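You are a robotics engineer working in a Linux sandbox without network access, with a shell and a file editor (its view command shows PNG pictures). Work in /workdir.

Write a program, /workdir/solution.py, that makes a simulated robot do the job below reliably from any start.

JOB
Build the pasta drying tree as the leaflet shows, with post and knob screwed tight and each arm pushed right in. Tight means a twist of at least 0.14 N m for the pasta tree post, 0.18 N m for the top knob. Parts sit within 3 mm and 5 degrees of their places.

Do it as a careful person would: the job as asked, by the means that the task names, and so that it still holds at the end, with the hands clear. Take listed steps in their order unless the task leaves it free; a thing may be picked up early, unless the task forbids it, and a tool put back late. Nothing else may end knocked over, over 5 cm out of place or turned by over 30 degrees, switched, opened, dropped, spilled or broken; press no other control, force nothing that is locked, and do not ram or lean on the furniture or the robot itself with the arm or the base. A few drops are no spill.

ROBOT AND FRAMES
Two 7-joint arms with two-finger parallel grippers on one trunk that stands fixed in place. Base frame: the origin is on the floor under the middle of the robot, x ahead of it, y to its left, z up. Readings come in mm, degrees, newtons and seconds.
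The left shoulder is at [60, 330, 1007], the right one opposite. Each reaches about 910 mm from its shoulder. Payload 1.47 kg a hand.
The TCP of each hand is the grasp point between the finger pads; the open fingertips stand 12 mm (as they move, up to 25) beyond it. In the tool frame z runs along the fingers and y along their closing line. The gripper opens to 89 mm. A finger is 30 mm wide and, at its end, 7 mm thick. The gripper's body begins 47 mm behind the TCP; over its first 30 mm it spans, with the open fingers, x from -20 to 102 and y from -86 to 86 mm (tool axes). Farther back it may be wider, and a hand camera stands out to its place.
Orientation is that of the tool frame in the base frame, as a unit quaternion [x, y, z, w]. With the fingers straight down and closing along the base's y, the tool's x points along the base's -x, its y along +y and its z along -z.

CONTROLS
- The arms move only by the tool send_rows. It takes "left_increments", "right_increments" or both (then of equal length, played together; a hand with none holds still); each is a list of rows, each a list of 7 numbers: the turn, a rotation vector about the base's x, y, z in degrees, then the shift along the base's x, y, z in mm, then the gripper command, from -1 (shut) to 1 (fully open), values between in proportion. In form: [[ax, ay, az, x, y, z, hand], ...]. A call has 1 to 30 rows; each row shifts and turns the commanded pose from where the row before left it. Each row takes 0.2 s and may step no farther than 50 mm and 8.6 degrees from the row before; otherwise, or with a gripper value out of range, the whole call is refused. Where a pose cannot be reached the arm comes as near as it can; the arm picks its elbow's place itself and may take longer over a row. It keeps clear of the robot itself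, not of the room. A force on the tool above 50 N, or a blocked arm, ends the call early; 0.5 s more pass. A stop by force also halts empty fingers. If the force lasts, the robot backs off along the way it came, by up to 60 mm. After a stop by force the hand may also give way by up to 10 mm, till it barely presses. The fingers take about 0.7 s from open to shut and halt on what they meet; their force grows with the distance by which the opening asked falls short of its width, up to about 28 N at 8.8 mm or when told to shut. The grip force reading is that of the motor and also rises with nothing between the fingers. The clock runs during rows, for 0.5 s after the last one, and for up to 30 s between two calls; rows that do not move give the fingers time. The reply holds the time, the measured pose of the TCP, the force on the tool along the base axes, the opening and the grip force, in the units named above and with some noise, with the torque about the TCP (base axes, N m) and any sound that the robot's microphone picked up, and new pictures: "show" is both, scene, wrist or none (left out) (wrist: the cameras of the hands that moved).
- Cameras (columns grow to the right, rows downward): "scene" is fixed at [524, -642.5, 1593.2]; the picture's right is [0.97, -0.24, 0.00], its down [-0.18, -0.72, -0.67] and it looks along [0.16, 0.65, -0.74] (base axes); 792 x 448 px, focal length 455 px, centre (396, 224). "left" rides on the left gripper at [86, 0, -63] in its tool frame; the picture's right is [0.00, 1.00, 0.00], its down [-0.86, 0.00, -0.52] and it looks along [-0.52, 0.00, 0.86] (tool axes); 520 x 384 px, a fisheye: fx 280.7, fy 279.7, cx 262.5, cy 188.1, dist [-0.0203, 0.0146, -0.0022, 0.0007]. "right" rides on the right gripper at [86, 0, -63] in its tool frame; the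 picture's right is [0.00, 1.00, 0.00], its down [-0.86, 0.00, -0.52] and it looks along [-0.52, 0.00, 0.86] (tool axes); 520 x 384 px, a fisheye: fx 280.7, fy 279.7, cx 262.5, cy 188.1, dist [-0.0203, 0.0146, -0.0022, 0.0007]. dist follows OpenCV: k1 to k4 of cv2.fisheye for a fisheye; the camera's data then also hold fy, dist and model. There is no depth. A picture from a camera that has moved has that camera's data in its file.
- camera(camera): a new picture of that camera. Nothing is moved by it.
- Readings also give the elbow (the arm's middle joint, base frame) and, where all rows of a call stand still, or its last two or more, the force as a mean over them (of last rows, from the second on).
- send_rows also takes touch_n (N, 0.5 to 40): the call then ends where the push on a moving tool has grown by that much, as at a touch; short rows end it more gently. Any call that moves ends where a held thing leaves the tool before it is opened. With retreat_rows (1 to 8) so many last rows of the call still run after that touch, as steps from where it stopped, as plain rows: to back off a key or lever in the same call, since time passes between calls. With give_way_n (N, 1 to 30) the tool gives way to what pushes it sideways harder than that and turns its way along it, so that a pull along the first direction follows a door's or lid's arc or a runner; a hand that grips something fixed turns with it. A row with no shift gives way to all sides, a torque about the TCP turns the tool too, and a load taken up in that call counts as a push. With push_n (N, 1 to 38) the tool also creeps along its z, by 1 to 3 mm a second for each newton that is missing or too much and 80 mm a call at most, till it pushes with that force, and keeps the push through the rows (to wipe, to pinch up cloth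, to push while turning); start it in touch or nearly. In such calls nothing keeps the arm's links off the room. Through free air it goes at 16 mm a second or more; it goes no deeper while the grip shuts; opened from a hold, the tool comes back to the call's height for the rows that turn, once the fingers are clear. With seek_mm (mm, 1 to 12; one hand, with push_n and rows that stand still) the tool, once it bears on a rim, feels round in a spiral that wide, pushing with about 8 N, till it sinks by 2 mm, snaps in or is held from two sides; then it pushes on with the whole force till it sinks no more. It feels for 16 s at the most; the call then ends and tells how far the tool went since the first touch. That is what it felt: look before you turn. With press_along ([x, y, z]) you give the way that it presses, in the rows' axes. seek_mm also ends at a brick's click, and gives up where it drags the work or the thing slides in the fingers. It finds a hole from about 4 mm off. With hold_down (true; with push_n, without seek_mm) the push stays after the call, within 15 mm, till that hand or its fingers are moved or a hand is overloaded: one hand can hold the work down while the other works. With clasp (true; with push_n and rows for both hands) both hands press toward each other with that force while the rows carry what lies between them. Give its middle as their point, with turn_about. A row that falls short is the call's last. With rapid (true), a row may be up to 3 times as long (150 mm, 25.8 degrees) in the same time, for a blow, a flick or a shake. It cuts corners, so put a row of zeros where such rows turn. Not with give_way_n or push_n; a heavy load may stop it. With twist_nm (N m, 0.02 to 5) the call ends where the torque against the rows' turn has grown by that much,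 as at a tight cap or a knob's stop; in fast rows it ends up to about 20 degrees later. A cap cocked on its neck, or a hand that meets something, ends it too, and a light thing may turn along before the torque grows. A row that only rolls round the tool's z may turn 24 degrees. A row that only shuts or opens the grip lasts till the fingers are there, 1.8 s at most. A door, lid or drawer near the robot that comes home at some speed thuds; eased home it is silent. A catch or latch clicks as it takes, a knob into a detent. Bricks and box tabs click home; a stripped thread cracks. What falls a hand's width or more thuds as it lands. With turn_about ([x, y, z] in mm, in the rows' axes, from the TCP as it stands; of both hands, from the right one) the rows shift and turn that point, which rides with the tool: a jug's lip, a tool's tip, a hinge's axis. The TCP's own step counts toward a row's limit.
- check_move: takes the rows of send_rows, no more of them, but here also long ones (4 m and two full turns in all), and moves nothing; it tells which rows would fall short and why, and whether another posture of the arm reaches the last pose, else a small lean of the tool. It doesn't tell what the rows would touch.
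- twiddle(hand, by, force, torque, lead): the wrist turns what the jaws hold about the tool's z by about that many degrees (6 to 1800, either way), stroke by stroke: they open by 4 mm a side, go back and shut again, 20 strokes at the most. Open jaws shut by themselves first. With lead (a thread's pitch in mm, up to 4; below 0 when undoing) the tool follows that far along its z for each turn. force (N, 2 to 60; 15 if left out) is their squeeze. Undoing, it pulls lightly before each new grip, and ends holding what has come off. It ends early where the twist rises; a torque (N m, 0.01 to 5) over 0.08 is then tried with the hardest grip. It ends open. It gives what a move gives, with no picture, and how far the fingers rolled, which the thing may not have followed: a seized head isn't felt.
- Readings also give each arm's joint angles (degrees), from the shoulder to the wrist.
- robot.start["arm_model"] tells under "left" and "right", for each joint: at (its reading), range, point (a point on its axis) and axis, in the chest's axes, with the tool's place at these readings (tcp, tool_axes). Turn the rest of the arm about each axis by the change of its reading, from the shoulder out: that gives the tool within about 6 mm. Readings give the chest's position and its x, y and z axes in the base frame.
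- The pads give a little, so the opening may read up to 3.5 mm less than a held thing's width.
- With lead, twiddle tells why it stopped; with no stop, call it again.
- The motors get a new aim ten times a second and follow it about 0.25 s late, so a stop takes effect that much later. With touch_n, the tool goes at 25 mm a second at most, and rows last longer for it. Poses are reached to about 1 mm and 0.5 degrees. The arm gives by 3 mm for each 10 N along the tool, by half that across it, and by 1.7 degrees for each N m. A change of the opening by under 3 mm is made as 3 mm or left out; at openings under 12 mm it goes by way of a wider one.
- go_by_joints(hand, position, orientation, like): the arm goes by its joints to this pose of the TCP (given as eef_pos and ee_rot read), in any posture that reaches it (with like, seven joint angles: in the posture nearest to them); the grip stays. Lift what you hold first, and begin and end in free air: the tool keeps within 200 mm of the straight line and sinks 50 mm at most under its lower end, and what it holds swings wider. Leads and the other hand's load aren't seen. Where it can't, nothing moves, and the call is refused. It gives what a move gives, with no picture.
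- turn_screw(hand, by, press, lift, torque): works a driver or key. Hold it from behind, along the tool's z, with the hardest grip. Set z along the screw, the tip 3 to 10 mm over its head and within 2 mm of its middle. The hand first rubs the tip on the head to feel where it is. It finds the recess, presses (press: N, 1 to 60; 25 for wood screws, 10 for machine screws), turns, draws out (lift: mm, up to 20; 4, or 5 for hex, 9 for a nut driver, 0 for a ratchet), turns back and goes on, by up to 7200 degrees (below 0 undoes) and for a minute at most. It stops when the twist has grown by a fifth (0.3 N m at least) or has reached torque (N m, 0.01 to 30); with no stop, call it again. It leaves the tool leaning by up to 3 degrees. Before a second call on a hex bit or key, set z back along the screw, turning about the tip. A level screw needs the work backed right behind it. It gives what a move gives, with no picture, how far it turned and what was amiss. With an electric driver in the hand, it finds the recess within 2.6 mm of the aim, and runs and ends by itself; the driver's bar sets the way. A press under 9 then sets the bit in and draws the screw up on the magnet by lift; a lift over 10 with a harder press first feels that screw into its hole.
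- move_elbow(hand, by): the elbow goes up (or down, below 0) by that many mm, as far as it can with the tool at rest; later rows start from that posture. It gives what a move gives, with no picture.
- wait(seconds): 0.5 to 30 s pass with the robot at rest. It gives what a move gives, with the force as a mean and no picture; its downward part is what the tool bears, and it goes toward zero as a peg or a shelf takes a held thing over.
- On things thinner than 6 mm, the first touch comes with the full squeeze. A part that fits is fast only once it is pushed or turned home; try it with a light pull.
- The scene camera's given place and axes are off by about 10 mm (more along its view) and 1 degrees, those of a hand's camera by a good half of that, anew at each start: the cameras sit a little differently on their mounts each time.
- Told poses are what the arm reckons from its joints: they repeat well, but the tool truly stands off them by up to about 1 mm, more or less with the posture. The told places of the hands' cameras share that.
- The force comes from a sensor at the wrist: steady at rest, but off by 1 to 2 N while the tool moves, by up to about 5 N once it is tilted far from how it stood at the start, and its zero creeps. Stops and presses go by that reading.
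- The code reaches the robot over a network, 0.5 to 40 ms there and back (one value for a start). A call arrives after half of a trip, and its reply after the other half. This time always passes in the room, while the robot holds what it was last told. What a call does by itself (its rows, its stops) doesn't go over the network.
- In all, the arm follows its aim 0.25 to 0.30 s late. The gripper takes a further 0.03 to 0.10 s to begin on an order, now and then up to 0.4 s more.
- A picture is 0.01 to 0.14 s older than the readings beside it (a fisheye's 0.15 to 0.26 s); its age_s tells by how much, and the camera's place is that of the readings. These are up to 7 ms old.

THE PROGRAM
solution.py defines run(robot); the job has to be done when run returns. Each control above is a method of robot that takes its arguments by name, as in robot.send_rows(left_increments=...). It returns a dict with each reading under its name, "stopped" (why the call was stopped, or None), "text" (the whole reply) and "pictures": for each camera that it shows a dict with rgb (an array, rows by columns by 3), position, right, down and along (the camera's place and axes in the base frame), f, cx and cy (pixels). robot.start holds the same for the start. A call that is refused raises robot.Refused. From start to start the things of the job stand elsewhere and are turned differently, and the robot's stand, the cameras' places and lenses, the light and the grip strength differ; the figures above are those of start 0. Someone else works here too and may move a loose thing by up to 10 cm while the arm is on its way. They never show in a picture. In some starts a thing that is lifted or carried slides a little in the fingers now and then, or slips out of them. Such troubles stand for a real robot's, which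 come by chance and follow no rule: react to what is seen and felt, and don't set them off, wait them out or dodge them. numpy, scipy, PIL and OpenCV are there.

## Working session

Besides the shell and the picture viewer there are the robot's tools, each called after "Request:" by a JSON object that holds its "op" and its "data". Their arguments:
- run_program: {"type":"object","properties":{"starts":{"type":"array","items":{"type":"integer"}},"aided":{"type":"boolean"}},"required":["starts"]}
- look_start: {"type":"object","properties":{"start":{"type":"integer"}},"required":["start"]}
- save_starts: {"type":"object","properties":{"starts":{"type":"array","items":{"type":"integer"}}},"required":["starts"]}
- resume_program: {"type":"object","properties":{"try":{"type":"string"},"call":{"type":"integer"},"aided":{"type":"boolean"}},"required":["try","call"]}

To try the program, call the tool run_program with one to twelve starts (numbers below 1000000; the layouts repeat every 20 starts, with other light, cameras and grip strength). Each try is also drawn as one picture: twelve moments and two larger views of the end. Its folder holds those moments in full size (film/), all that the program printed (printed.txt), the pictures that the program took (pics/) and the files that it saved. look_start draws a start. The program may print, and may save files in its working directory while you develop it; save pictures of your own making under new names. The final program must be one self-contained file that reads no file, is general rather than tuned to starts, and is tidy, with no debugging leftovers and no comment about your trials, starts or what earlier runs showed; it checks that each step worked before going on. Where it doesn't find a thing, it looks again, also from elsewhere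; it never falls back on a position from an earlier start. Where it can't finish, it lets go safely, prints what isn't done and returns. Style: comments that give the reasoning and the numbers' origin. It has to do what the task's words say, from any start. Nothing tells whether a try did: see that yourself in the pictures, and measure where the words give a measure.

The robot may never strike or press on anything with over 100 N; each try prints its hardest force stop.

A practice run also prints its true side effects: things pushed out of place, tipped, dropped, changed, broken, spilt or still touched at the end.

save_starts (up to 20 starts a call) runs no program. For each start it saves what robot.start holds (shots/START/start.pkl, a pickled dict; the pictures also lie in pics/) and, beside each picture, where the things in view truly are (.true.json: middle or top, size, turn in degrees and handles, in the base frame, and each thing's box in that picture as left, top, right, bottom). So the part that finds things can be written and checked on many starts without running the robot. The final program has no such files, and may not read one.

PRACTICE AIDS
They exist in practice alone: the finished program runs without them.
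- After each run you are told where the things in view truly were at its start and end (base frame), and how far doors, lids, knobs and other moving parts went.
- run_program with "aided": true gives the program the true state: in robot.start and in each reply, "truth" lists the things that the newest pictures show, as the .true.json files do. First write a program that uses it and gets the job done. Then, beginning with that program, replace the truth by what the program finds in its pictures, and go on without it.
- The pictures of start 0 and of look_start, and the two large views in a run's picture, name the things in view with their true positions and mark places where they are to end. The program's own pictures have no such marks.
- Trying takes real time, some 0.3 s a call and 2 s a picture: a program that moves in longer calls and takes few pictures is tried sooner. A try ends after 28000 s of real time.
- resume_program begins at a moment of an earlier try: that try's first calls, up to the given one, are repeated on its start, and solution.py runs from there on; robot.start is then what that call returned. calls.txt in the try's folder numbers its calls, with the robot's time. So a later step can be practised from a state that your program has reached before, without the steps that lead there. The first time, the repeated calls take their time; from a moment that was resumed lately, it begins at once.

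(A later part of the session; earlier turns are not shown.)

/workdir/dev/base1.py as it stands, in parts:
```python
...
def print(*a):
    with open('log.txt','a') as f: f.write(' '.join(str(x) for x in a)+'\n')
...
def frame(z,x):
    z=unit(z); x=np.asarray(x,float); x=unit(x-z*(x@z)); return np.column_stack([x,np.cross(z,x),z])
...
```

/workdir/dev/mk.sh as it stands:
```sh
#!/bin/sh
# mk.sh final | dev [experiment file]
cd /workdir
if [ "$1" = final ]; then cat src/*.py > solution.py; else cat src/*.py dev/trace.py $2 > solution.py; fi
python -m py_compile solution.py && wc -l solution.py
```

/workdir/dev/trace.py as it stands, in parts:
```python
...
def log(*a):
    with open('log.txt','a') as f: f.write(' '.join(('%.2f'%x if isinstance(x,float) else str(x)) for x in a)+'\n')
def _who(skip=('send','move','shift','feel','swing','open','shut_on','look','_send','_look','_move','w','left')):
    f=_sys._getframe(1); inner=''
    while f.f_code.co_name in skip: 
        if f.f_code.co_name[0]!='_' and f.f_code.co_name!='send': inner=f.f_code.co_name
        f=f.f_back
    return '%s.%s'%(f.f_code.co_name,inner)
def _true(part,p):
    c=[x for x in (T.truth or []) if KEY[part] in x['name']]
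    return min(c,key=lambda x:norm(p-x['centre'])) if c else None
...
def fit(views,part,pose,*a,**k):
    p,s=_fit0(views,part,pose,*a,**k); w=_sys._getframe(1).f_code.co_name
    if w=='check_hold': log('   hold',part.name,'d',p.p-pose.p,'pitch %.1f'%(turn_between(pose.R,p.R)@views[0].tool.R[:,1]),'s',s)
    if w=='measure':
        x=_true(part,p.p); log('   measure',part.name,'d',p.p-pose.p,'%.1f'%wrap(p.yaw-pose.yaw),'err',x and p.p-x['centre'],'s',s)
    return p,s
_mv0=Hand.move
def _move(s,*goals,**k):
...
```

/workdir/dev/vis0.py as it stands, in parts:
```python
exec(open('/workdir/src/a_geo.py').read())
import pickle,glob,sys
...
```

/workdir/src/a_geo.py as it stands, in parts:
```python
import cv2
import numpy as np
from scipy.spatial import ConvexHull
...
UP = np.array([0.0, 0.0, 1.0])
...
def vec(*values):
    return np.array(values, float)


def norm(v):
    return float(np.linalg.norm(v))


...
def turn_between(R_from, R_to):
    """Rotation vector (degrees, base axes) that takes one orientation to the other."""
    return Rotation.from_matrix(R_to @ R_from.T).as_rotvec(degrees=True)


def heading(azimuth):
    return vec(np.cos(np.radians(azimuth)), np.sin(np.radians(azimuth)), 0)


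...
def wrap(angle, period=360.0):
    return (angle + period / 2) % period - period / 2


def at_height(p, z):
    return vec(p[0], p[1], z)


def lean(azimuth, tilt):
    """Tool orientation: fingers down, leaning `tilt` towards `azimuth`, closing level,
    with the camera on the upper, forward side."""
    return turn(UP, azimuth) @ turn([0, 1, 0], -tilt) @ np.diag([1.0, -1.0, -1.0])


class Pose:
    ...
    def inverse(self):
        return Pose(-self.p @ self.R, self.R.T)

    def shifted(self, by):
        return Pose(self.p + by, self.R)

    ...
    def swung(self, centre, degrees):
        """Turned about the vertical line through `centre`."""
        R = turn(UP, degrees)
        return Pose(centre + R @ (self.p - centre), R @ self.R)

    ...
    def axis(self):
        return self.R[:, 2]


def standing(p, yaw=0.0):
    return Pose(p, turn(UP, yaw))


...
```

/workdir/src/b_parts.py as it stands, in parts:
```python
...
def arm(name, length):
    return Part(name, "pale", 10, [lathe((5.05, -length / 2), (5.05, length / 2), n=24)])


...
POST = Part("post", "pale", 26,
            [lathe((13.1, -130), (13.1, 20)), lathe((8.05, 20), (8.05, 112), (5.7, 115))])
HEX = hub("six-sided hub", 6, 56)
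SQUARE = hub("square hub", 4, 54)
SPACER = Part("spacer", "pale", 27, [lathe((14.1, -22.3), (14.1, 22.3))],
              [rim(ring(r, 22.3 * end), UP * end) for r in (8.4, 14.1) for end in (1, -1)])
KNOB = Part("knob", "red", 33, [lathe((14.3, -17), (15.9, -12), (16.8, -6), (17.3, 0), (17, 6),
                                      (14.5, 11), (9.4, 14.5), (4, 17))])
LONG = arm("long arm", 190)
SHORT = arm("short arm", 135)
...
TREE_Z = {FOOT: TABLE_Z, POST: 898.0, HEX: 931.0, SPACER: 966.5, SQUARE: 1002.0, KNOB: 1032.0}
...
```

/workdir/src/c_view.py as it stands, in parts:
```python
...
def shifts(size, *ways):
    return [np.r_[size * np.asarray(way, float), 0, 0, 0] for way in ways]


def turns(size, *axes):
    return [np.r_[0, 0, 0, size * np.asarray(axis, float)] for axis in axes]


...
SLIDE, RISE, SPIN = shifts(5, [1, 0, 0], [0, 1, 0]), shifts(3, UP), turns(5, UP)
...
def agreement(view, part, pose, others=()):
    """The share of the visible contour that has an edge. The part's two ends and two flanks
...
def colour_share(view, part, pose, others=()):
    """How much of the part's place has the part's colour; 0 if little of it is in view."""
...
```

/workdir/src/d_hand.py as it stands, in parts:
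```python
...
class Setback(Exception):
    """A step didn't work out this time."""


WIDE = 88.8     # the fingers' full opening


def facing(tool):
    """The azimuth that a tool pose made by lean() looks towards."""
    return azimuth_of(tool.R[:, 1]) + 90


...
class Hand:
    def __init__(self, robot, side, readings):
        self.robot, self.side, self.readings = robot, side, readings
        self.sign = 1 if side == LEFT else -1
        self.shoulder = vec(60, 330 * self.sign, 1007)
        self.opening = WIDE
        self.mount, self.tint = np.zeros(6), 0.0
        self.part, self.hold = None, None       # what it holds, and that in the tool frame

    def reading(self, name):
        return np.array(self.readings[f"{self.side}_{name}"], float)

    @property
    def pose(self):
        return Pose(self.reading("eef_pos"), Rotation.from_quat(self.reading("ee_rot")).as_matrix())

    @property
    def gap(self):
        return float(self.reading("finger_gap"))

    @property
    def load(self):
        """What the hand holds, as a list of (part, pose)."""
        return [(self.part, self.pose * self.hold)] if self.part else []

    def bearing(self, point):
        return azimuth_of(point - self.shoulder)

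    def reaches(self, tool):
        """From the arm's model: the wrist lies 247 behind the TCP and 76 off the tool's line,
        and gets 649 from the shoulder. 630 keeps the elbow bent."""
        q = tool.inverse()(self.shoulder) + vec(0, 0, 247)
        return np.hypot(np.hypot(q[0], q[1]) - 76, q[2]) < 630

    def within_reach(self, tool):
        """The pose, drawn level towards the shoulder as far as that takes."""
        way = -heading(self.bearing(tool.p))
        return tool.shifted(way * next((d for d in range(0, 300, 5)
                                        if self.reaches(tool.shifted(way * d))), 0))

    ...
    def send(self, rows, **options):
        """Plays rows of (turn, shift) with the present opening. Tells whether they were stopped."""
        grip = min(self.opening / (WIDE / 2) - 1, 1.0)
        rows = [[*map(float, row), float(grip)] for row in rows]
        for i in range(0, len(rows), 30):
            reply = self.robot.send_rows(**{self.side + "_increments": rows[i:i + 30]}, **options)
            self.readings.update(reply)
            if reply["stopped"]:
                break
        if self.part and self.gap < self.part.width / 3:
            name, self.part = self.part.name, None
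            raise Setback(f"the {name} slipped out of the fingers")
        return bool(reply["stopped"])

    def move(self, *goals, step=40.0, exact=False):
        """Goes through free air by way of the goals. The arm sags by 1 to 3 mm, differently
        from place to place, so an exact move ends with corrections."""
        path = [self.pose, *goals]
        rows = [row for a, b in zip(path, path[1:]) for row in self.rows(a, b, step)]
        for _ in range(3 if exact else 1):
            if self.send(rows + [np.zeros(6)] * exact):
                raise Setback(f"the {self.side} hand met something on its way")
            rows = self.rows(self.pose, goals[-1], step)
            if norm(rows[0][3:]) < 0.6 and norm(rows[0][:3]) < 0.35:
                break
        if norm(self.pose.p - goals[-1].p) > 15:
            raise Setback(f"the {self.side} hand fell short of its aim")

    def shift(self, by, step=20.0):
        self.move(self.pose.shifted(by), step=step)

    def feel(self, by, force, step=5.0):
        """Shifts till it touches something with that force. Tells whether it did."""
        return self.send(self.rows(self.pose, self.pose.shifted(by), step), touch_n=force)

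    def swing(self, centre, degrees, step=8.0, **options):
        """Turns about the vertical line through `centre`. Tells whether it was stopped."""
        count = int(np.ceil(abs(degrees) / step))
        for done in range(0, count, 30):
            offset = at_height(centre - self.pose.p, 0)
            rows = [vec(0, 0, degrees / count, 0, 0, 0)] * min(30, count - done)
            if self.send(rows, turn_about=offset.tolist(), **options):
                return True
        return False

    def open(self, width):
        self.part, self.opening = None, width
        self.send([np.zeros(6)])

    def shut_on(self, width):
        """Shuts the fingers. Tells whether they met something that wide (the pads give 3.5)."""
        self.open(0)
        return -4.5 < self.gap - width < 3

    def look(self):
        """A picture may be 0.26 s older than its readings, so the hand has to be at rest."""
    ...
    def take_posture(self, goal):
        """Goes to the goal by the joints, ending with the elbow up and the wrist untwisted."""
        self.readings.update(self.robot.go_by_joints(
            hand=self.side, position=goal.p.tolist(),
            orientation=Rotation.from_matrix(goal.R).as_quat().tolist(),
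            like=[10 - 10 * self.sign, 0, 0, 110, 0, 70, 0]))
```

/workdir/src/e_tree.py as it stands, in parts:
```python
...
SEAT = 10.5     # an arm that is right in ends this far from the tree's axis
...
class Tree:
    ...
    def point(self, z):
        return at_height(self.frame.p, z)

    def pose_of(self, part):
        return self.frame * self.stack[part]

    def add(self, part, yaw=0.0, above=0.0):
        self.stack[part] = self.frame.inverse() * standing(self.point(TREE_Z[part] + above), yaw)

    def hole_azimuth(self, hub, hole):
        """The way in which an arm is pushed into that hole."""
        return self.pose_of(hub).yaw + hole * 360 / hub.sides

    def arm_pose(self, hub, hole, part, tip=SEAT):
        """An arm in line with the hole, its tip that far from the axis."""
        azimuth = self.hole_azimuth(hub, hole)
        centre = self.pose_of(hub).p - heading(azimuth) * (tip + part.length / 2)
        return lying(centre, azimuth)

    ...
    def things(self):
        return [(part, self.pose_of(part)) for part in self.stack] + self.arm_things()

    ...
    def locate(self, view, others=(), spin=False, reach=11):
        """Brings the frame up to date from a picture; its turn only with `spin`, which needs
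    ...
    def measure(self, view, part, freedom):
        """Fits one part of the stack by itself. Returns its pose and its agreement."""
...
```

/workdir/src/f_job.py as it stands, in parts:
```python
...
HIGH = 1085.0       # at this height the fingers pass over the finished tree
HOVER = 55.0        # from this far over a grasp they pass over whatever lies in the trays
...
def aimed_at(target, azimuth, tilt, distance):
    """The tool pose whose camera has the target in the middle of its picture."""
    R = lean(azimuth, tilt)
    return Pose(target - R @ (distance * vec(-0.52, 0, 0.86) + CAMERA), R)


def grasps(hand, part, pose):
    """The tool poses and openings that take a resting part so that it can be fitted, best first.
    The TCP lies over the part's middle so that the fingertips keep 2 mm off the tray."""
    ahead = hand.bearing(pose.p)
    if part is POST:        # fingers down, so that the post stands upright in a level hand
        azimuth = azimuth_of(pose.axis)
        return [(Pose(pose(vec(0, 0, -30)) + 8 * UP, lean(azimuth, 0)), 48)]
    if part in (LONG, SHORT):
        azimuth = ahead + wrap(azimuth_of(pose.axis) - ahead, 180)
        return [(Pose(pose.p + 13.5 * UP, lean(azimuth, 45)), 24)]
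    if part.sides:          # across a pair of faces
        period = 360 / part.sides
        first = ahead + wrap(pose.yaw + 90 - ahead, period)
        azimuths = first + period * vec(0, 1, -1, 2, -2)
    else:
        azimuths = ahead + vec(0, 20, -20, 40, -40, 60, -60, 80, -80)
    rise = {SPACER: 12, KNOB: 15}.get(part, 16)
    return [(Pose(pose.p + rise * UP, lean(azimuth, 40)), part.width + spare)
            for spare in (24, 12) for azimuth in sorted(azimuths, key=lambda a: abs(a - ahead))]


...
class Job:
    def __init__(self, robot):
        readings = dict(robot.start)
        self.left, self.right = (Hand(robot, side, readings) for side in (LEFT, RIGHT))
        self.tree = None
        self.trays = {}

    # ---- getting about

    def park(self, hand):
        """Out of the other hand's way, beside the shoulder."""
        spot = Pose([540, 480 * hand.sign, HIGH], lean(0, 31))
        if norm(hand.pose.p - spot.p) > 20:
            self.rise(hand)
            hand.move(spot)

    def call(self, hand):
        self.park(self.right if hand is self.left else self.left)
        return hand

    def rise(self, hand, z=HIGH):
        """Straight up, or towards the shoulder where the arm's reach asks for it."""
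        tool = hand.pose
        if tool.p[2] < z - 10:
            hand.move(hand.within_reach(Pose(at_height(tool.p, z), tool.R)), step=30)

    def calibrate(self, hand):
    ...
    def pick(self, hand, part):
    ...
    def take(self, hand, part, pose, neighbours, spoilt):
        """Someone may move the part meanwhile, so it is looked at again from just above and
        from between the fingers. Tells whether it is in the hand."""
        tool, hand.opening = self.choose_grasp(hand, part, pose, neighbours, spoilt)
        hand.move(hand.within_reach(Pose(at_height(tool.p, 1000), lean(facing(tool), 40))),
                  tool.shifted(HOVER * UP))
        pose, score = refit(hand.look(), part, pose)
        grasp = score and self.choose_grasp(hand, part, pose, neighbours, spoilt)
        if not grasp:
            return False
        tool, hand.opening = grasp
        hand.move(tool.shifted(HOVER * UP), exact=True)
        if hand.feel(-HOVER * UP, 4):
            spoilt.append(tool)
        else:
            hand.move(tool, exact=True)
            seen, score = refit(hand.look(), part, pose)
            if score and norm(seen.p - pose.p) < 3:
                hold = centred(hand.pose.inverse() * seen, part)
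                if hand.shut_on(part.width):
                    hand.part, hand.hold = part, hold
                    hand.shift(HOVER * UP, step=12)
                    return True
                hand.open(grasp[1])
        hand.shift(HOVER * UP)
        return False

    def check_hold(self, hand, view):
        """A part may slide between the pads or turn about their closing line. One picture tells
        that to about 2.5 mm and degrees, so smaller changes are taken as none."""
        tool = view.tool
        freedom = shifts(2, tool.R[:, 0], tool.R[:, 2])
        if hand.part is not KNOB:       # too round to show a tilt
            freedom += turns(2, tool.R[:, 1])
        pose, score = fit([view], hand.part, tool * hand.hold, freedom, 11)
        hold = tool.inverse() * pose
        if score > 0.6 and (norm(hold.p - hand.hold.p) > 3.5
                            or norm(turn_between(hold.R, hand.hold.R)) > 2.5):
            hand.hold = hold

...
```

```bash
cd /workdir; mkdir -p old; cp -r src old/src_v1; python - <<'E'
import re
p='src/d_hand.py'; s=open(p).read()
s=s.replace('''    """A step didn't work out this time."""
''','''    """A step didn't work out this time."""


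class Shortfall(Setback):
    """The arm couldn't get there from its present posture."""
''')
s=s.replace('''    def bearing(self, point):''','''    @property
    def twisted(self):
        """The arm's three rolling joints drift as it works, towards their stops at 175."""
        joints = self.reading("joint angles")
        return np.abs(joints[::2]).max() > 75 or joints[5] < 0

    def bearing(self, point):''')
s=s.replace('''        if self.part and self.gap < self.part.width / 3:
''','''        if self.part and (self.gap < self.part.width / 3 or "left the" in str(reply["stopped"])):
''')
s=s.replace('''raise Setback(f"the {self.side} hand fell short''','''raise Shortfall(f"the {self.side} hand fell short''')
s=s.replace('''    def swing(self, centre, degrees, step=8.0, **options):
        """Turns about the vertical line through `centre`. Tells whether it was stopped."""
        count = int(np.ceil(abs(degrees) / step))
        for done in range(0, count, 30):
            offset = at_height(centre - self.pose.p, 0)
            rows = [vec(0, 0, degrees / count, 0, 0, 0)] * min(30, count - done)
            if self.send(rows, turn_about=offset.tolist(), **options):
                return True
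        return False
''','''    def stir(self, radius, press):
        """One small level circle, pressing that many mm on downwards."""
        path = [vec(0, 0, 0), *(radius * heading(a) - press * UP for a in range(0, 361, 45)),
                -press * UP]
        self.send([np.r_[0, 0, 0, step] for step in np.diff(path, axis=0)])

    def swing(self, centre, degrees, step=8.0, **options):
        """Turns about the vertical line through `centre`. Tells whether it was stopped."""
        count = int(np.ceil(abs(degrees) / step))
        return self.send([vec(0, 0, degrees / count, 0, 0, 0)] * count,
                         turn_about=at_height(centre - self.pose.p, 0).tolist(), **options)
''')
s=s.replace('''        self.readings.update(self.robot.go_by_joints(
            hand=self.side, position=goal.p.tolist(),
            orientation=Rotation.from_matrix(goal.R).as_quat().tolist(),
            like=[10 - 10 * self.sign, 0, 0, 110, 0, 70, 0]))
''','''        try:
            self.readings.update(self.robot.go_by_joints(
                hand=self.side, position=goal.p.tolist(),
                orientation=Rotation.from_matrix(goal.R).as_quat().tolist(),
                like=[10 - 10 * self.sign, 0, 0, 110, 0, 70, 0]))
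        except self.robot.Refused:
            self.move(goal)
''')
s=s.replace('''        self.part, self.hold = None, None       # what it holds, and that in the tool frame
''','''        self.part, self.hold = None, None       # what it holds, and that in the tool frame
        self.origin = None                      # the tool pose that puts it back
''')
open(p,'w').write(s)

p='src/f_job.py'; s=open(p).read()
s=s.replace('''    return [(Pose(pose.p + rise * UP, lean(azimuth, 40)), part.width + spare)''','''    tilt = 56 if part is HEX else 40    # it goes far down the post, which must pass the palm
    return [(Pose(pose.p + rise * UP, lean(azimuth, tilt)), part.width + spare)''')
s=s.replace('''        self.trays = {}

''','''        self.trays = {}
        self.tried = None       # the part or the hole that an unfinished step was working on

''')
s=s.replace('''        if norm(hand.pose.p - spot.p) > 20:
            self.rise(hand)
            hand.move(spot)

    def call(self, hand):
        self.park(self.right if hand is self.left else self.left)
        return hand
''','''        if norm(hand.pose.p - spot.p) > 20:
            with suppress(Shortfall):
                self.rise(hand)
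                hand.move(spot)
        if hand.twisted or norm(hand.pose.p - spot.p) > 20:
            hand.take_posture(spot)

    def call(self, hand):
        """Gets the hand ready for a step."""
        self.park(self.right if hand is self.left else self.left)
        if hand.twisted:
            self.park(hand)
        return hand
''')
s=s.replace('''                    hand.part, hand.hold = part, hold
''','''                    hand.part, hand.hold, hand.origin = part, hold, hand.pose
''')
a=s.index('    def check_hold(')
s=s[:a]+'''    def put_back(self, hand):
        """Sets what the hand holds down where it was taken."""
        origin, width = hand.origin, hand.part.width
        self.rise(hand)
        hand.move(hand.within_reach(Pose(at_height(origin.p, 1000), origin.R)), step=30)
        hand.move(origin.shifted(HOVER * UP), exact=True)
        hand.feel(-(HOVER + 3) * UP, 4)
        hand.open(width + 14)
        hand.shift(HOVER * UP)

    def check_hold(self, hand, view):
        """A part may slide between the pads or turn about their closing line. One picture tells
        that only roughly, so the hold is changed only for one that fits it much better."""
        tool, part = view.tool, hand.part
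        freedom = shifts(2, tool.R[:, 0], tool.R[:, 2])
        if part not in (KNOB, SPACER):      # these show a tilt too poorly
            freedom += turns(2, tool.R[:, 1])
        pose, score = fit([view], part, tool * hand.hold, freedom, 11)
        if score > max(0.6, agreement(view, part, tool * hand.hold) + 0.4):
            hand.hold = tool.inverse() * pose

    def sight_tree(self, hand, spin=False):
        """Looks at the tree, and at what the hand holds, from where the hand is."""
        view = hand.look()
        if hand.part:
            self.check_hold(hand, view)
        if not self.tree.locate(view, hand.load, spin):
            raise Setback("the tree isn't where it was")
        return view

    # ---- the stack

    def over_tree(self, hand, z, azimuth, back=0.0):
        """The tool pose that holds its part upright on the tree's axis, or `back` short of it."""
        tool = standing(self.tree.point(z)) * hand.hold.inverse()
        return tool.swung(self.tree.frame.p, azimuth - facing(tool)).shifted(-back * heading(azimuth))

    def lower(self, hand, z):
        """Lowers the part till it rests, which has to be at about that height. Where it catches
        on an edge, ever wider circles find the way; the foot would slide under a harder search."""
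        def left():
            return hand.load[0][1].p[2] - z

        for radius in (1.5, 2.5, 3.5, 0):
            if left() < 10 or not hand.feel((7 - left()) * UP, 4):
                hand.feel(-(left() + 4) * UP, 3, step=1.5)
            if left() < 2.5 or not radius:
                break
            hand.stir(radius, 2)
        if abs(left()) > 2.5:
            raise Setback(f"the {hand.part.name} didn't go on")

    def inspect(self, hand, part, above=0.0):
        """Looks at a part of the stack from the side, then from two other sides if need be.
        Tells whether it is there, standing about that much over its final height."""
        tree = self.tree
        spot = tree.point(TREE_Z[HEX if part is POST else min(part, SPACER, key=TREE_Z.get)])
        for aside in (0, 25, -25):
            self.rise(hand)
            hand.move(aimed_at(spot, hand.bearing(spot) + aside, 70, 230))
            view = self.sight_tree(hand, spin=True)
            pose, score = tree.measure(view, part, SLIDE + RISE + (SPIN if part.sides else []))
            if score > 0.5 and abs(pose.p[2] - TREE_Z[part] - above) < 3.5:
                if part is SQUARE:
                    tree.add(part, pose.yaw)
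                return True
        return False

    def confirm(self, hand, part, yaw=0.0, above=0.0):
        """Takes the part into the tree's model, provided that it is seen there."""
        self.tree.add(part, yaw, above)
        seen = False
        try:
            seen = self.inspect(hand, part, above)
        finally:
            if not seen:
                del self.tree.stack[part]
        return seen

    def set_post(self):
        hand = self.call(self.left)
        if self.tried is POST and self.confirm(hand, POST, above=5):
            return
        self.pick(hand, POST)
        azimuth = hand.bearing(self.tree.frame.p)
        hand.move(Pose(at_height(hand.pose.p - vec(40, 0, 0), 930), lean(facing(hand.pose), 20)),
                  step=25)
        hand.move(self.over_tree(hand, 945, azimuth, back=100), step=25)
        self.sight_tree(hand)
        self.tried = POST
        hand.move(self.over_tree(hand, 945, azimuth), self.over_tree(hand, 927, azimuth),
                  step=20, exact=True)
        self.lower(hand, TREE_Z[POST] + 5)
        hand.open(60)
        hand.shift(-70 * heading(azimuth))
        if not self.confirm(hand, POST, above=5):
            raise Setback("the post isn't seen on the foot")

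    def thread(self, part):
        """Puts a hub, the spacer or the knob on the post."""
        hand, tree = self.call(self.right), self.tree
        above = 6 if part is KNOB else 0
        if self.tried is part and self.confirm(hand, part, self.yaw, above):
            return
        self.pick(hand, part)
        z = TREE_Z[POST] + 130 - part.low + 10      # the post's stud ends 130 over its middle
        azimuth = hand.bearing(tree.frame.p)
        if part is SQUARE:      # two of its faces lie along two of the six-sided hub's
            yaw = (self.over_tree(hand, z, azimuth) * hand.hold).yaw
            azimuth += wrap(tree.pose_of(HEX).yaw - yaw, 30)
        stand_off = self.over_tree(hand, z, azimuth, back=70)
        self.rise(hand, stand_off.p[2] + 10)
        hand.move(stand_off, step=30)
        self.sight_tree(hand)
        self.tried, self.yaw = part, hand.load[0][1].yaw
        hand.move(self.over_tree(hand, z, azimuth), step=20, exact=True)
        self.lower(hand, TREE_Z[part] + above)
        hand.open(part.width + 20)
        if not self.confirm(hand, part, self.yaw, above):
            raise Setback(f"the {part.name} isn't seen on the post")

    def stroke(self, hand, width, degrees, step, twist):
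        """Grips, turns clockwise and lets go. Returns after how many degrees the twist had grown
        by that much, or None. The arm keeps to the axis only within 2 mm, which nearly tips the
        tree; pressing down by 3 mm, about 4 N, keeps the foot flat and in its place."""
        if not hand.shut_on(width):
            raise Setback("the fingers missed what they were to turn")
        start = facing(hand.pose)
        hand.send([vec(0, 0, 0, 0, 0, -3)])
        # The sensor's zero shifts by up to 0.07 N m in 40 degrees, so each piece starts afresh.
        pieces = int(np.ceil(degrees / 40))
        stopped = any(hand.swing(self.tree.frame.p, -degrees / pieces, step, twist_nm=twist)
                      for _ in range(pieces))
        turned = wrap(start - facing(hand.pose))
        hand.send([vec(0, 0, 0, 0, 0, 3)])
        hand.open(width + 14)
        return turned if stopped else None

    def screw(self, part, turns_needed, twist):
        """Turns the post or the knob clockwise, stroke by stroke, till it takes that twist.
        The post is taken by its thick part, since the fingers would slip on the thin one."""
        tree = self.tree
        z, tilt, play = (885, 75, 5) if part is POST else (TREE_Z[KNOB] + 15, 35, 6)

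        def at(azimuth, height):
            return Pose(tree.point(height), lean(azimuth, tilt))

        def span(hand):
            ahead = hand.bearing(tree.frame.p)
            return [ahead + a for a in range(-60, 61, 4) if hand.reaches(at(ahead + a, z + play))]

        hands = (self.left, self.right) if part is POST else (self.right, self.left)
        hand = self.call(max(hands, key=lambda h: len(span(h))))
        start, sweep = span(hand)[-1], np.ptp(span(hand))
        middle = start - sweep / 2
        stand_off = at(middle, z + 40).shifted(-70 * heading(middle))
        self.rise(hand)
        hand.opening = part.width + 24
        hand.move(Pose(at_height(stand_off.p, HIGH), stand_off.R), stand_off)
        self.sight_tree(hand)
        hand.move(at(middle, z + 40), at(middle, z + play), step=20)
        for count in range(int(360 * (turns_needed + 3) / sweep)):
            above = max(0.0, 1 - count * sweep / 360 / turns_needed) * play
            tree.add(part, above=above)
            hand.move(at(start, z + above), exact=True)
            stiff = self.stroke(hand, part.width, sweep, 8.0, 0.13) is not None
            if stiff or count % 3 == 0:
                hand.move(at(middle, z + above))
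                self.sight_tree(hand)
            # It is tight once a slow stroke meets the whole twist almost without turning.
            for _ in range(3 * stiff):
                hand.move(at(middle, z + above), exact=True)
                turned = self.stroke(hand, part.width, 30, 1.0, twist)
                if turned is None:
                    break
                if turned < 8:
                    tree.add(part)
                    hand.move(stand_off, step=20)
                    if self.inspect(hand, part):
                        return
                    raise Setback(f"the {part.name} is stiff, but isn't seen to be right down")
        raise Setback(f"the {part.name} didn't get tight")

    # ---- the arms

    def tip(self, hand, hub, hole):
        """How far the tip of the held arm is from the tree's axis."""
        way = heading(self.tree.hole_azimuth(hub, hole))
        return (self.tree.pose_of(hub).p - hand.load[0][1].p) @ way - hand.part.length / 2

    def push(self, hand, hub, hole):
        """Pushes the held arm on till it stops; the tree tips at 4 N. Tells whether it is
        well inside the hub."""
        way = heading(self.tree.hole_azimuth(hub, hole))
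        for _ in range(3):
            touched = hand.feel(way * (self.tip(hand, hub, hole) - SEAT + 6), 3, step=1.5)
            tip = self.tip(hand, hub, hole)
            if not SEAT + 2 < tip < hub.width / 2 - 4:      # else it is in the hole and rubs
                break
        return touched and tip < hub.width / 2 - 8

    def enter(self, hand, hub, hole):
        """Feels the held arm into the hole. It slides in freely from within about 1 mm, and from
        a little more above, since it can dip between the pads."""
        tree, clear = self.tree, hub.width / 2 + 4
        way = heading(tree.hole_azimuth(hub, hole))
        side = np.cross(UP, way)
        for aside, above in ((0, 1.2), (0, 2.6), (0, 0), (1.3, 1.5), (-1.3, 1.5), (0, 4), (0, -1.4),
                             (1.3, 3.5), (-1.3, 3.5), (1.3, 0), (-1.3, 0), (2.5, 1.5), (-2.5, 1.5)):
            start = tree.arm_pose(hub, hole, hand.part, clear).shifted(aside * side + above * UP)
            hand.move(start * hand.hold.inverse(), step=10, exact=True)
            if self.push(hand, hub, hole):
                return
            hand.shift(-way * (clear - self.tip(hand, hub, hole)), step=5)
        hand.shift(-way * 15)
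        raise Setback(f"a {hand.part.name} didn't go in")

    def sight_arm(self, hand, hub, hole, part):
        """Looks down on the outer end of an arm in the hub, where its droop doesn't alter the
        reading. Returns how far its tip is from the axis, or None if there is no arm."""
        tree = self.tree
        azimuth = tree.hole_azimuth(hub, hole)
        end = tree.arm_pose(hub, hole, part)(-part.length / 2 * UP)
        hand.opening = 50
        hand.move(Pose(end + 60 * UP, lean(azimuth, 55)))
        view = self.sight_tree(hand, spin=True)
        expected = tree.arm_pose(hub, hole, part)
        others = [(other, pose) for other, pose in tree.things() if norm(pose.p - expected.p) > 1]
        freedom = shifts(5, expected.axis) + shifts(1, expected.R[:, 1], UP) + turns(1, UP)
        pose, score = max((fit([view], part, expected.shifted(-out * expected.axis), freedom, 7, others)
                           for out in (0, 7, 14)), key=lambda f: f[1])
        if score < 0.55 or colour_share(view, part, pose, others) < 0.5:
            return None
        return (tree.pose_of(hub).p - pose.p) @ expected.axis - part.length / 2

    def regrip(self, hand, hub, hole, part, tip):
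        """Takes hold of an arm that is in the hub."""
        pose = self.tree.arm_pose(hub, hole, part, tip).shifted(-1.5 * UP)
        tool = Pose(pose.p + 13.5 * UP, lean(self.tree.hole_azimuth(hub, hole), 45))
        hand.opening = 30
        hand.move(tool.shifted(40 * UP), tool, step=20, exact=True)
        if not hand.shut_on(part.width):
            raise Setback(f"the fingers missed the {part.name}")
        hand.part, hand.hold, hand.origin = part, hand.pose.inverse() * pose, None

    def add_arm(self, hand, hub, part):
        """The far holes are out of reach, so each arm serves as a handle that brings the next
        hole round: clockwise, which can only tighten the post and the knob."""
        tree, period = self.tree, 360 / hub.sides
        ahead = self.call(hand).bearing(tree.frame.p)
        hole, tip = self.tried, None
        if hole is not None:
            self.rise(hand)
            tip = self.sight_arm(hand, hub, hole, part)
        if tip is not None:
            self.regrip(hand, hub, hole, part, tip)
        else:
            tree.arms[hub].pop(hole, None)
            self.tried = None
            self.pick(hand, part)
            hole = min(tree.free_holes(hub),
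                       key=lambda h: abs(wrap(tree.hole_azimuth(hub, h) - ahead - 8)))
            above, near = (tree.arm_pose(hub, hole, part, tip).shifted(z * UP) * hand.hold.inverse()
                           for tip, z in ((95, 45), (hub.width / 2 + 15, 0)))
            self.rise(hand, above.p[2] + 10)
            hand.move(above, near, step=30)
            self.sight_tree(hand, spin=True)
            self.tried = hole
            self.enter(hand, hub, hole)
            hand.origin = None
        tree.arms[hub][hole] = part
        by = min(((tree.hole_azimuth(hub, h) - ahead - period / 2 + 10) % 360 - 10
                  for h in tree.free_holes(hub)), default=0)
        if by > 5:
            start = facing(hand.pose)
            try:
                hand.swing(tree.frame.p, -by - 3, step=4)       # the hole has 3 degrees of play
            finally:
                tree.frame = tree.frame.swung(tree.frame.p, min(wrap(facing(hand.pose) - start) + 3, 0))
        hand.feel(heading(facing(hand.pose)) * 20, 3, step=1.5)
        hand.open(24)
        hand.shift(40 * UP)
        limit = SEAT + (2.5 if tip is None else 4)
        tip = self.sight_arm(hand, hub, hole, part)
        if tip is None or tip > limit:
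            raise Setback(f"a {part.name} isn't seen to be right in")

    # ---- the whole

    def back_off(self):
        """Leaves both hands empty and parked: loose parts go back, the tree is let go."""
        for hand in (self.left, self.right):
            for _ in range(3):
                with suppress(Setback):
                    if hand.part and hand.origin:
                        self.put_back(hand)
                    if not hand.opening:
                        hand.open(min(hand.gap + 20, WIDE))
                    self.park(hand)
                    break

    def attempt(self, step, *details):
        self.tried = None
        for tries_left in range(6)[::-1]:
            try:
                return step(*details)
            except Setback:
                self.back_off()
                if not tries_left:
                    raise

    def steps(self):
        """The leaflet's steps. The twists lie 0.06 N m over the job's, for the sensor's error."""
        yield "finding the foot", self.get_ready
        yield "the post on the foot", self.set_post
        yield "the post tight", self.screw, POST, 4, 0.2
        for part in (HEX, SPACER, SQUARE, KNOB):
            yield f"the {part.name} on the post", self.thread, part
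        yield "the knob tight", self.screw, KNOB, 6, 0.25
        for hand, hub, part in ((self.left, HEX, LONG), (self.right, SQUARE, SHORT)):
            for number in range(hub.sides):
                yield f"{part.name} {number + 1}", self.add_arm, hand, hub, part


def run(robot):
    job = Job(robot)
    steps = list(job.steps())
    try:
        while steps:
            job.attempt(*steps[0][1:])
            steps.pop(0)
    except Setback as trouble:
        print(f"Gave up: {trouble}. Not done:", ", ".join(step[0] for step in steps))
    job.back_off()
'''
open(p,'w').write(s)
p='src/a_geo.py'; s=open(p).read()
s=s.replace('import cv2\n','from contextlib import suppress\n\nimport cv2\n',1)
open(p,'w').write(s)
p='src/e_tree.py'; s=open(p).read()
s=s.replace('''    def hole_azimuth(''','''    def free_holes(self, hub):
        return [hole for hole in range(hub.sides) if hole not in self.arms[hub]]

    def hole_azimuth(''')
open(p,'w').write(s)

p='dev/trace.py'; s=open(p).read()
s=s.replace("""log('   hold',part.name,'d',p.p-pose.p,'pitch %.1f'%(turn_between(pose.R,p.R)@views[0].tool.R[:,1]),'s',s)""","""log('   hold',part.name,'d',p.p-pose.p,'pitch %.1f'%(turn_between(pose.R,p.R)@views[0].tool.R[:,1]),'s',s,'prior',agreement(views[0],part,pose))""")
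s=s.replace("_mv0=Hand.move","""_sa0=Job.sight_arm
def _sa(s,hand,hub,hole,part):
    r=_sa0(s,hand,hub,hole,part); x=_true(part,s.tree.arm_pose(hub,hole,part).p); h=_true(hub,s.tree.frame.p)
    log('   ARM tip',r if r is None else float(r),'true',x and h and norm((vec(*x['centre'])-h['centre'])[:2])-part.length/2); return r
Job.sight_arm=_sa
_mv0=Hand.move""")
s=s.replace("'swing','open',","'swing','stir','open',").replace("'_move','w','left')","'_move','w','left','<genexpr>')")
open(p,'w').write(s)
E
dev/mk.sh dev
```

```text
1428 solution.py
```

Request:
{"op": "run_program", "data": {"starts": [1,2,5,6], "aided": true}}

```text
start 1: the program ran to its end; ended at 1935 s after 1430 calls; force stops 0; side effects: none; picture: runs/023_start1/film.png
truly, at the start (base frame, mm): pasta tree foot middle [724.0, 62.0, 761.0], turned -99.0 degrees; six-sided hub middle [646.0, -181.0, 757.0], turned -90.0 degrees; long drying arm middle [744.0, 474.0, 761.0], turned -2.0 degrees; long drying arm middle [743.0, 439.0, 761.0], turned -2.0 degrees; long drying arm middle [741.0, 404.0, 761.0], turned -2.0 degrees; long drying arm middle [740.0, 369.0, 761.0], turned -2.0 degrees; long drying arm middle [739.0, 334.0, 761.0], turned -2.0 degrees; long drying arm middle [738.0, 299.0, 761.0], turned -2.0 degrees; square hub middle [746.0, -180.0, 757.0], turned -90.0 degrees; short drying arm middle [682.0, -276.0, 761.0], turned 0.0 degrees; short drying arm middle [682.0, -311.0, 761.0], turned 0.0 degrees; short drying arm middle [683.0, -346.0, 761.0], turned 0.0 degrees; short drying arm middle [683.0, -381.0, 761.0], turned 0.0 degrees; spacer sleeve middle [841.0, -179.0, 766.0], turned -90.0 degrees; pasta tree post middle [736.0, 253.0, 766.0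], turned -92.0 degrees; top knob middle [842.0, -269.0, 761.0], turned -90.0 degrees
truly, at the end (base frame, mm): pasta tree foot middle [767.0, 89.0, 761.0], turned 153.0 degrees; six-sided hub middle [767.0, 90.0, 931.0], turned 167.0 degrees; long drying arm middle [872.0, 60.0, 926.0], turned 164.0 degrees; long drying arm middle [794.0, -17.0, 926.0], turned 104.0 degrees; long drying arm middle [690.0, 15.0, 927.0], turned 44.0 degrees; long drying arm middle [660.0, 121.0, 925.0], turned -17.0 degrees; long drying arm middle [740.0, 199.0, 925.0], turned -77.0 degrees; long drying arm middle [849.0, 167.0, 924.0], turned -138.0 degrees; square hub middle [767.0, 89.0, 1002.0], turned 166.0 degrees; short drying arm middle [847.0, 68.0, 998.0], turned 165.0 degrees; short drying arm middle [790.0, 168.0, 999.0], turned -107.0 degrees; short drying arm middle [691.0, 110.0, 999.0], turned -15.0 degrees; short drying arm middle [748.0, 13.0, 999.0], turned 76.0 degrees; spacer sleeve middle [767.0, 89.0, 967.0], turned 155.0 degrees; pasta tree post middle [767.0, 89.0, 898.0], turned 144.0 degrees; top knob middle [767.0, 89.0, 1032.0], turned 156.0 degrees

start 2: the program ran to its end; ended at 1616 s after 1204 calls; force stops 0; side effects: none; picture: runs/023_start2/film.png
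truly, at the start (base frame, mm): pasta tree foot middle [689.0, 38.0, 761.0], turned -92.0 degrees; six-sided hub middle [595.0, -165.0, 757.0], turned -90.0 degrees; long drying arm middle [679.0, 480.0, 761.0], turned 4.0 degrees; long drying arm middle [682.0, 445.0, 761.0], turned 4.0 degrees; long drying arm middle [685.0, 410.0, 761.0], turned 4.0 degrees; long drying arm middle [687.0, 375.0, 761.0], turned 4.0 degrees; long drying arm middle [690.0, 341.0, 761.0], turned 4.0 degrees; long drying arm middle [692.0, 306.0, 761.0], turned 4.0 degrees; square hub middle [695.0, -165.0, 757.0], turned -90.0 degrees; short drying arm middle [630.0, -261.0, 761.0], turned 0.0 degrees; short drying arm middle [630.0, -296.0, 761.0], turned 0.0 degrees; short drying arm middle [630.0, -331.0, 761.0], turned 0.0 degrees; short drying arm middle [630.0, -366.0, 761.0], turned 0.0 degrees; spacer sleeve middle [790.0, -165.0, 766.0], turned -90.0 degrees; pasta tree post middle [696.0, 260.0, 766.0], turned -86.0 degrees; top knob middle [790.0, -255.0, 761.0], turned -90.0 degrees
truly, at the end (base frame, mm): pasta tree foot middle [739.0, 55.0, 761.0], turned 140.0 degrees; six-sided hub middle [740.0, 55.0, 931.0], turned 166.0 degrees; long drying arm middle [845.0, 27.0, 926.0], turned 165.0 degrees; long drying arm middle [766.0, -52.0, 926.0], turned 103.0 degrees; long drying arm middle [660.0, -21.0, 926.0], turned 43.0 degrees; long drying arm middle [636.0, 84.0, 926.0], turned -16.0 degrees; long drying arm middle [714.0, 164.0, 925.0], turned -77.0 degrees; long drying arm middle [822.0, 132.0, 924.0], turned -138.0 degrees; square hub middle [739.0, 55.0, 1002.0], turned 164.0 degrees; short drying arm middle [819.0, 36.0, 998.0], turned 167.0 degrees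; short drying arm middle [764.0, 133.0, 999.0], turned -109.0 degrees; short drying arm middle [663.0, 77.0, 999.0], turned -17.0 degrees; short drying arm middle [718.0, -21.0, 999.0], turned 74.0 degrees; spacer sleeve middle [739.0, 55.0, 967.0], turned 152.0 degrees; pasta tree post middle [739.0, 55.0, 898.0], turned 121.0 degrees; top knob middle [739.0, 55.0, 1032.0], turned 153.0 degrees

start 5: the program ran to its end; ended at 573 s after 420 calls; force stops 0; side effects: pasta long hub is still touched; picture: runs/023_start5/film.png
truly, at the start (base frame, mm): pasta tree foot middle [648.0, 33.0, 761.0], turned -95.0 degrees; six-sided hub middle [586.0, -176.0, 757.0], turned -90.0 degrees; long drying arm middle [686.0, 462.0, 761.0], turned 1.0 degrees; long drying arm middle [686.0, 427.0, 761.0], turned 1.0 degrees; long drying arm middle [687.0, 392.0, 761.0], turned 1.0 degrees; long drying arm middle [687.0, 357.0, 761.0], turned 1.0 degrees; long drying arm middle [688.0, 322.0, 761.0], turned 1.0 degrees; long drying arm middle [689.0, 287.0, 761.0], turned 1.0 degrees; square hub middle [686.0, -175.0, 757.0], turned -90.0 degrees; short drying arm middle [622.0, -271.0, 761.0], turned 0.0 degrees; short drying arm middle [622.0, -306.0, 761.0], turned 0.0 degrees; short drying arm middle [622.0, -341.0, 761.0], turned 0.0 degrees; short drying arm middle [623.0, -376.0, 761.0], turned 0.0 degrees; spacer sleeve middle [781.0, -174.0, 766.0], turned -90.0 degrees; pasta tree post middle [689.0, 241.0, 766.0], turned -89.0 degrees; top knob middle [782.0, -264.0, 761.0], turned -90.0 degrees
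truly, at the end (base frame, mm): pasta tree foot middle [643.0, 46.0, 761.0], turned -101.0 degrees; six-sided hub middle [573.0, -151.0, 984.0], turned -88.0 degrees; long drying arm middle [686.0, 462.0, 761.0], turned 1.0 degrees; long drying arm middle [686.0, 427.0, 761.0], turned 1.0 degrees; long drying arm middle [687.0, 392.0, 761.0], turned 1.0 degrees; long drying arm middle [687.0, 357.0, 761.0], turned 1.0 degrees; long drying arm middle [688.0, 322.0, 761.0], turned 1.0 degrees; long drying arm middle [689.0, 287.0, 761.0], turned 1.0 degrees; square hub middle [686.0, -175.0, 757.0], turned -90.0 degrees; short drying arm middle [622.0, -271.0, 761.0], turned 0.0 degrees; short drying arm middle [622.0, -306.0, 761.0], turned 0.0 degrees; short drying arm middle [622.0, -341.0, 761.0], turned 0.0 degrees; short drying arm middle [623.0, -376.0, 761.0], turned 0.0 degrees; spacer sleeve middle [781.0, -174.0, 766.0], turned -90.0 degrees; pasta tree post middle [643.0, 46.0, 898.0], turned -112.0 degrees; top knob middle [782.0, -264.0, 761.0], turned -90.0 degrees
Gave up: the tree isn't where it was. Not done: the six-sided hub on the post, the spacer on the post, the square hub on the post, the knob on the post, the knob tight, long arm 1, long arm 2, long arm 3, long arm 4, long arm 5, long arm 6, short arm 1, short arm 2, short arm 3, short arm 4

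start 6: the program ran to its end; ended at 862 s after 621 calls; force stops 0; side effects: none; picture: runs/023_start6/film.png
truly, at the start (base frame, mm): pasta tree foot middle [733.0, -90.0, 761.0], turned -91.0 degrees; six-sided hub middle [652.0, -266.0, 757.0], turned -90.0 degrees; long drying arm middle [735.0, 389.0, 761.0], turned 2.0 degrees; long drying arm middle [736.0, 354.0, 761.0], turned 2.0 degrees; long drying arm middle [737.0, 319.0, 761.0], turned 2.0 degrees; long drying arm middle [739.0, 284.0, 761.0], turned 2.0 degrees; long drying arm middle [740.0, 249.0, 761.0], turned 2.0 degrees; long drying arm middle [741.0, 214.0, 761.0], turned 2.0 degrees; square hub middle [752.0, -265.0, 757.0], turned -90.0 degrees; short drying arm middle [687.0, -361.0, 761.0], turned 0.0 degrees; short drying arm middle [687.0, -396.0, 761.0], turned 0.0 degrees; short drying arm middle [687.0, -431.0, 761.0], turned 0.0 degrees; short drying arm middle [687.0, -466.0, 761.0], turned 0.0 degrees; spacer sleeve middle [847.0, -265.0, 766.0], turned -90.0 degrees; pasta tree post middle [742.0, 168.0, 766.0], turned -88.0 degrees; top knob middle [847.0, -355.0, 761.0], turned -90.0 degrees
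truly, at the end (base frame, mm): pasta tree foot middle [727.0, -82.0, 761.0], turned -96.0 degrees; six-sided hub middle [727.0, -83.0, 931.0], turned -71.0 degrees; long drying arm middle [735.0, 389.0, 761.0], turned 2.0 degrees; long drying arm middle [736.0, 354.0, 761.0], turned 2.0 degrees; long drying arm middle [737.0, 319.0, 761.0], turned 2.0 degrees; long drying arm middle [739.0, 284.0, 761.0], turned 2.0 degrees; long drying arm middle [740.0, 249.0, 761.0], turned 2.0 degrees; long drying arm middle [741.0, 214.0, 761.0], turned 2.0 degrees; square hub middle [752.0, -265.0, 757.0], turned -90.0 degrees; short drying arm middle [687.0, -361.0, 761.0], turned 0.0 degrees; short drying arm middle [687.0, -396.0, 761.0], turned 0.0 degrees; short drying arm middle [687.0, -431.0, 761.0], turned 0.0 degrees; short drying arm middle [687.0, -466.0, 761.0], turned 0.0 degrees; spacer sleeve middle [845.0, -266.0, 766.0], turned -97.0 degrees; pasta tree post middle [727.0, -82.0, 898.0], turned -113.0 degrees; top knob middle [847.0, -355.0, 761.0], turned -90.0 degrees
Gave up: the right hand fell short of its aim. Not done: the spacer on the post, the square hub on the post, the knob on the post, the knob tight, long arm 1, long arm 2, long arm 3, long arm 4, long arm 5, long arm 6, short arm 1, short arm 2, short arm 3, short arm 4
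```

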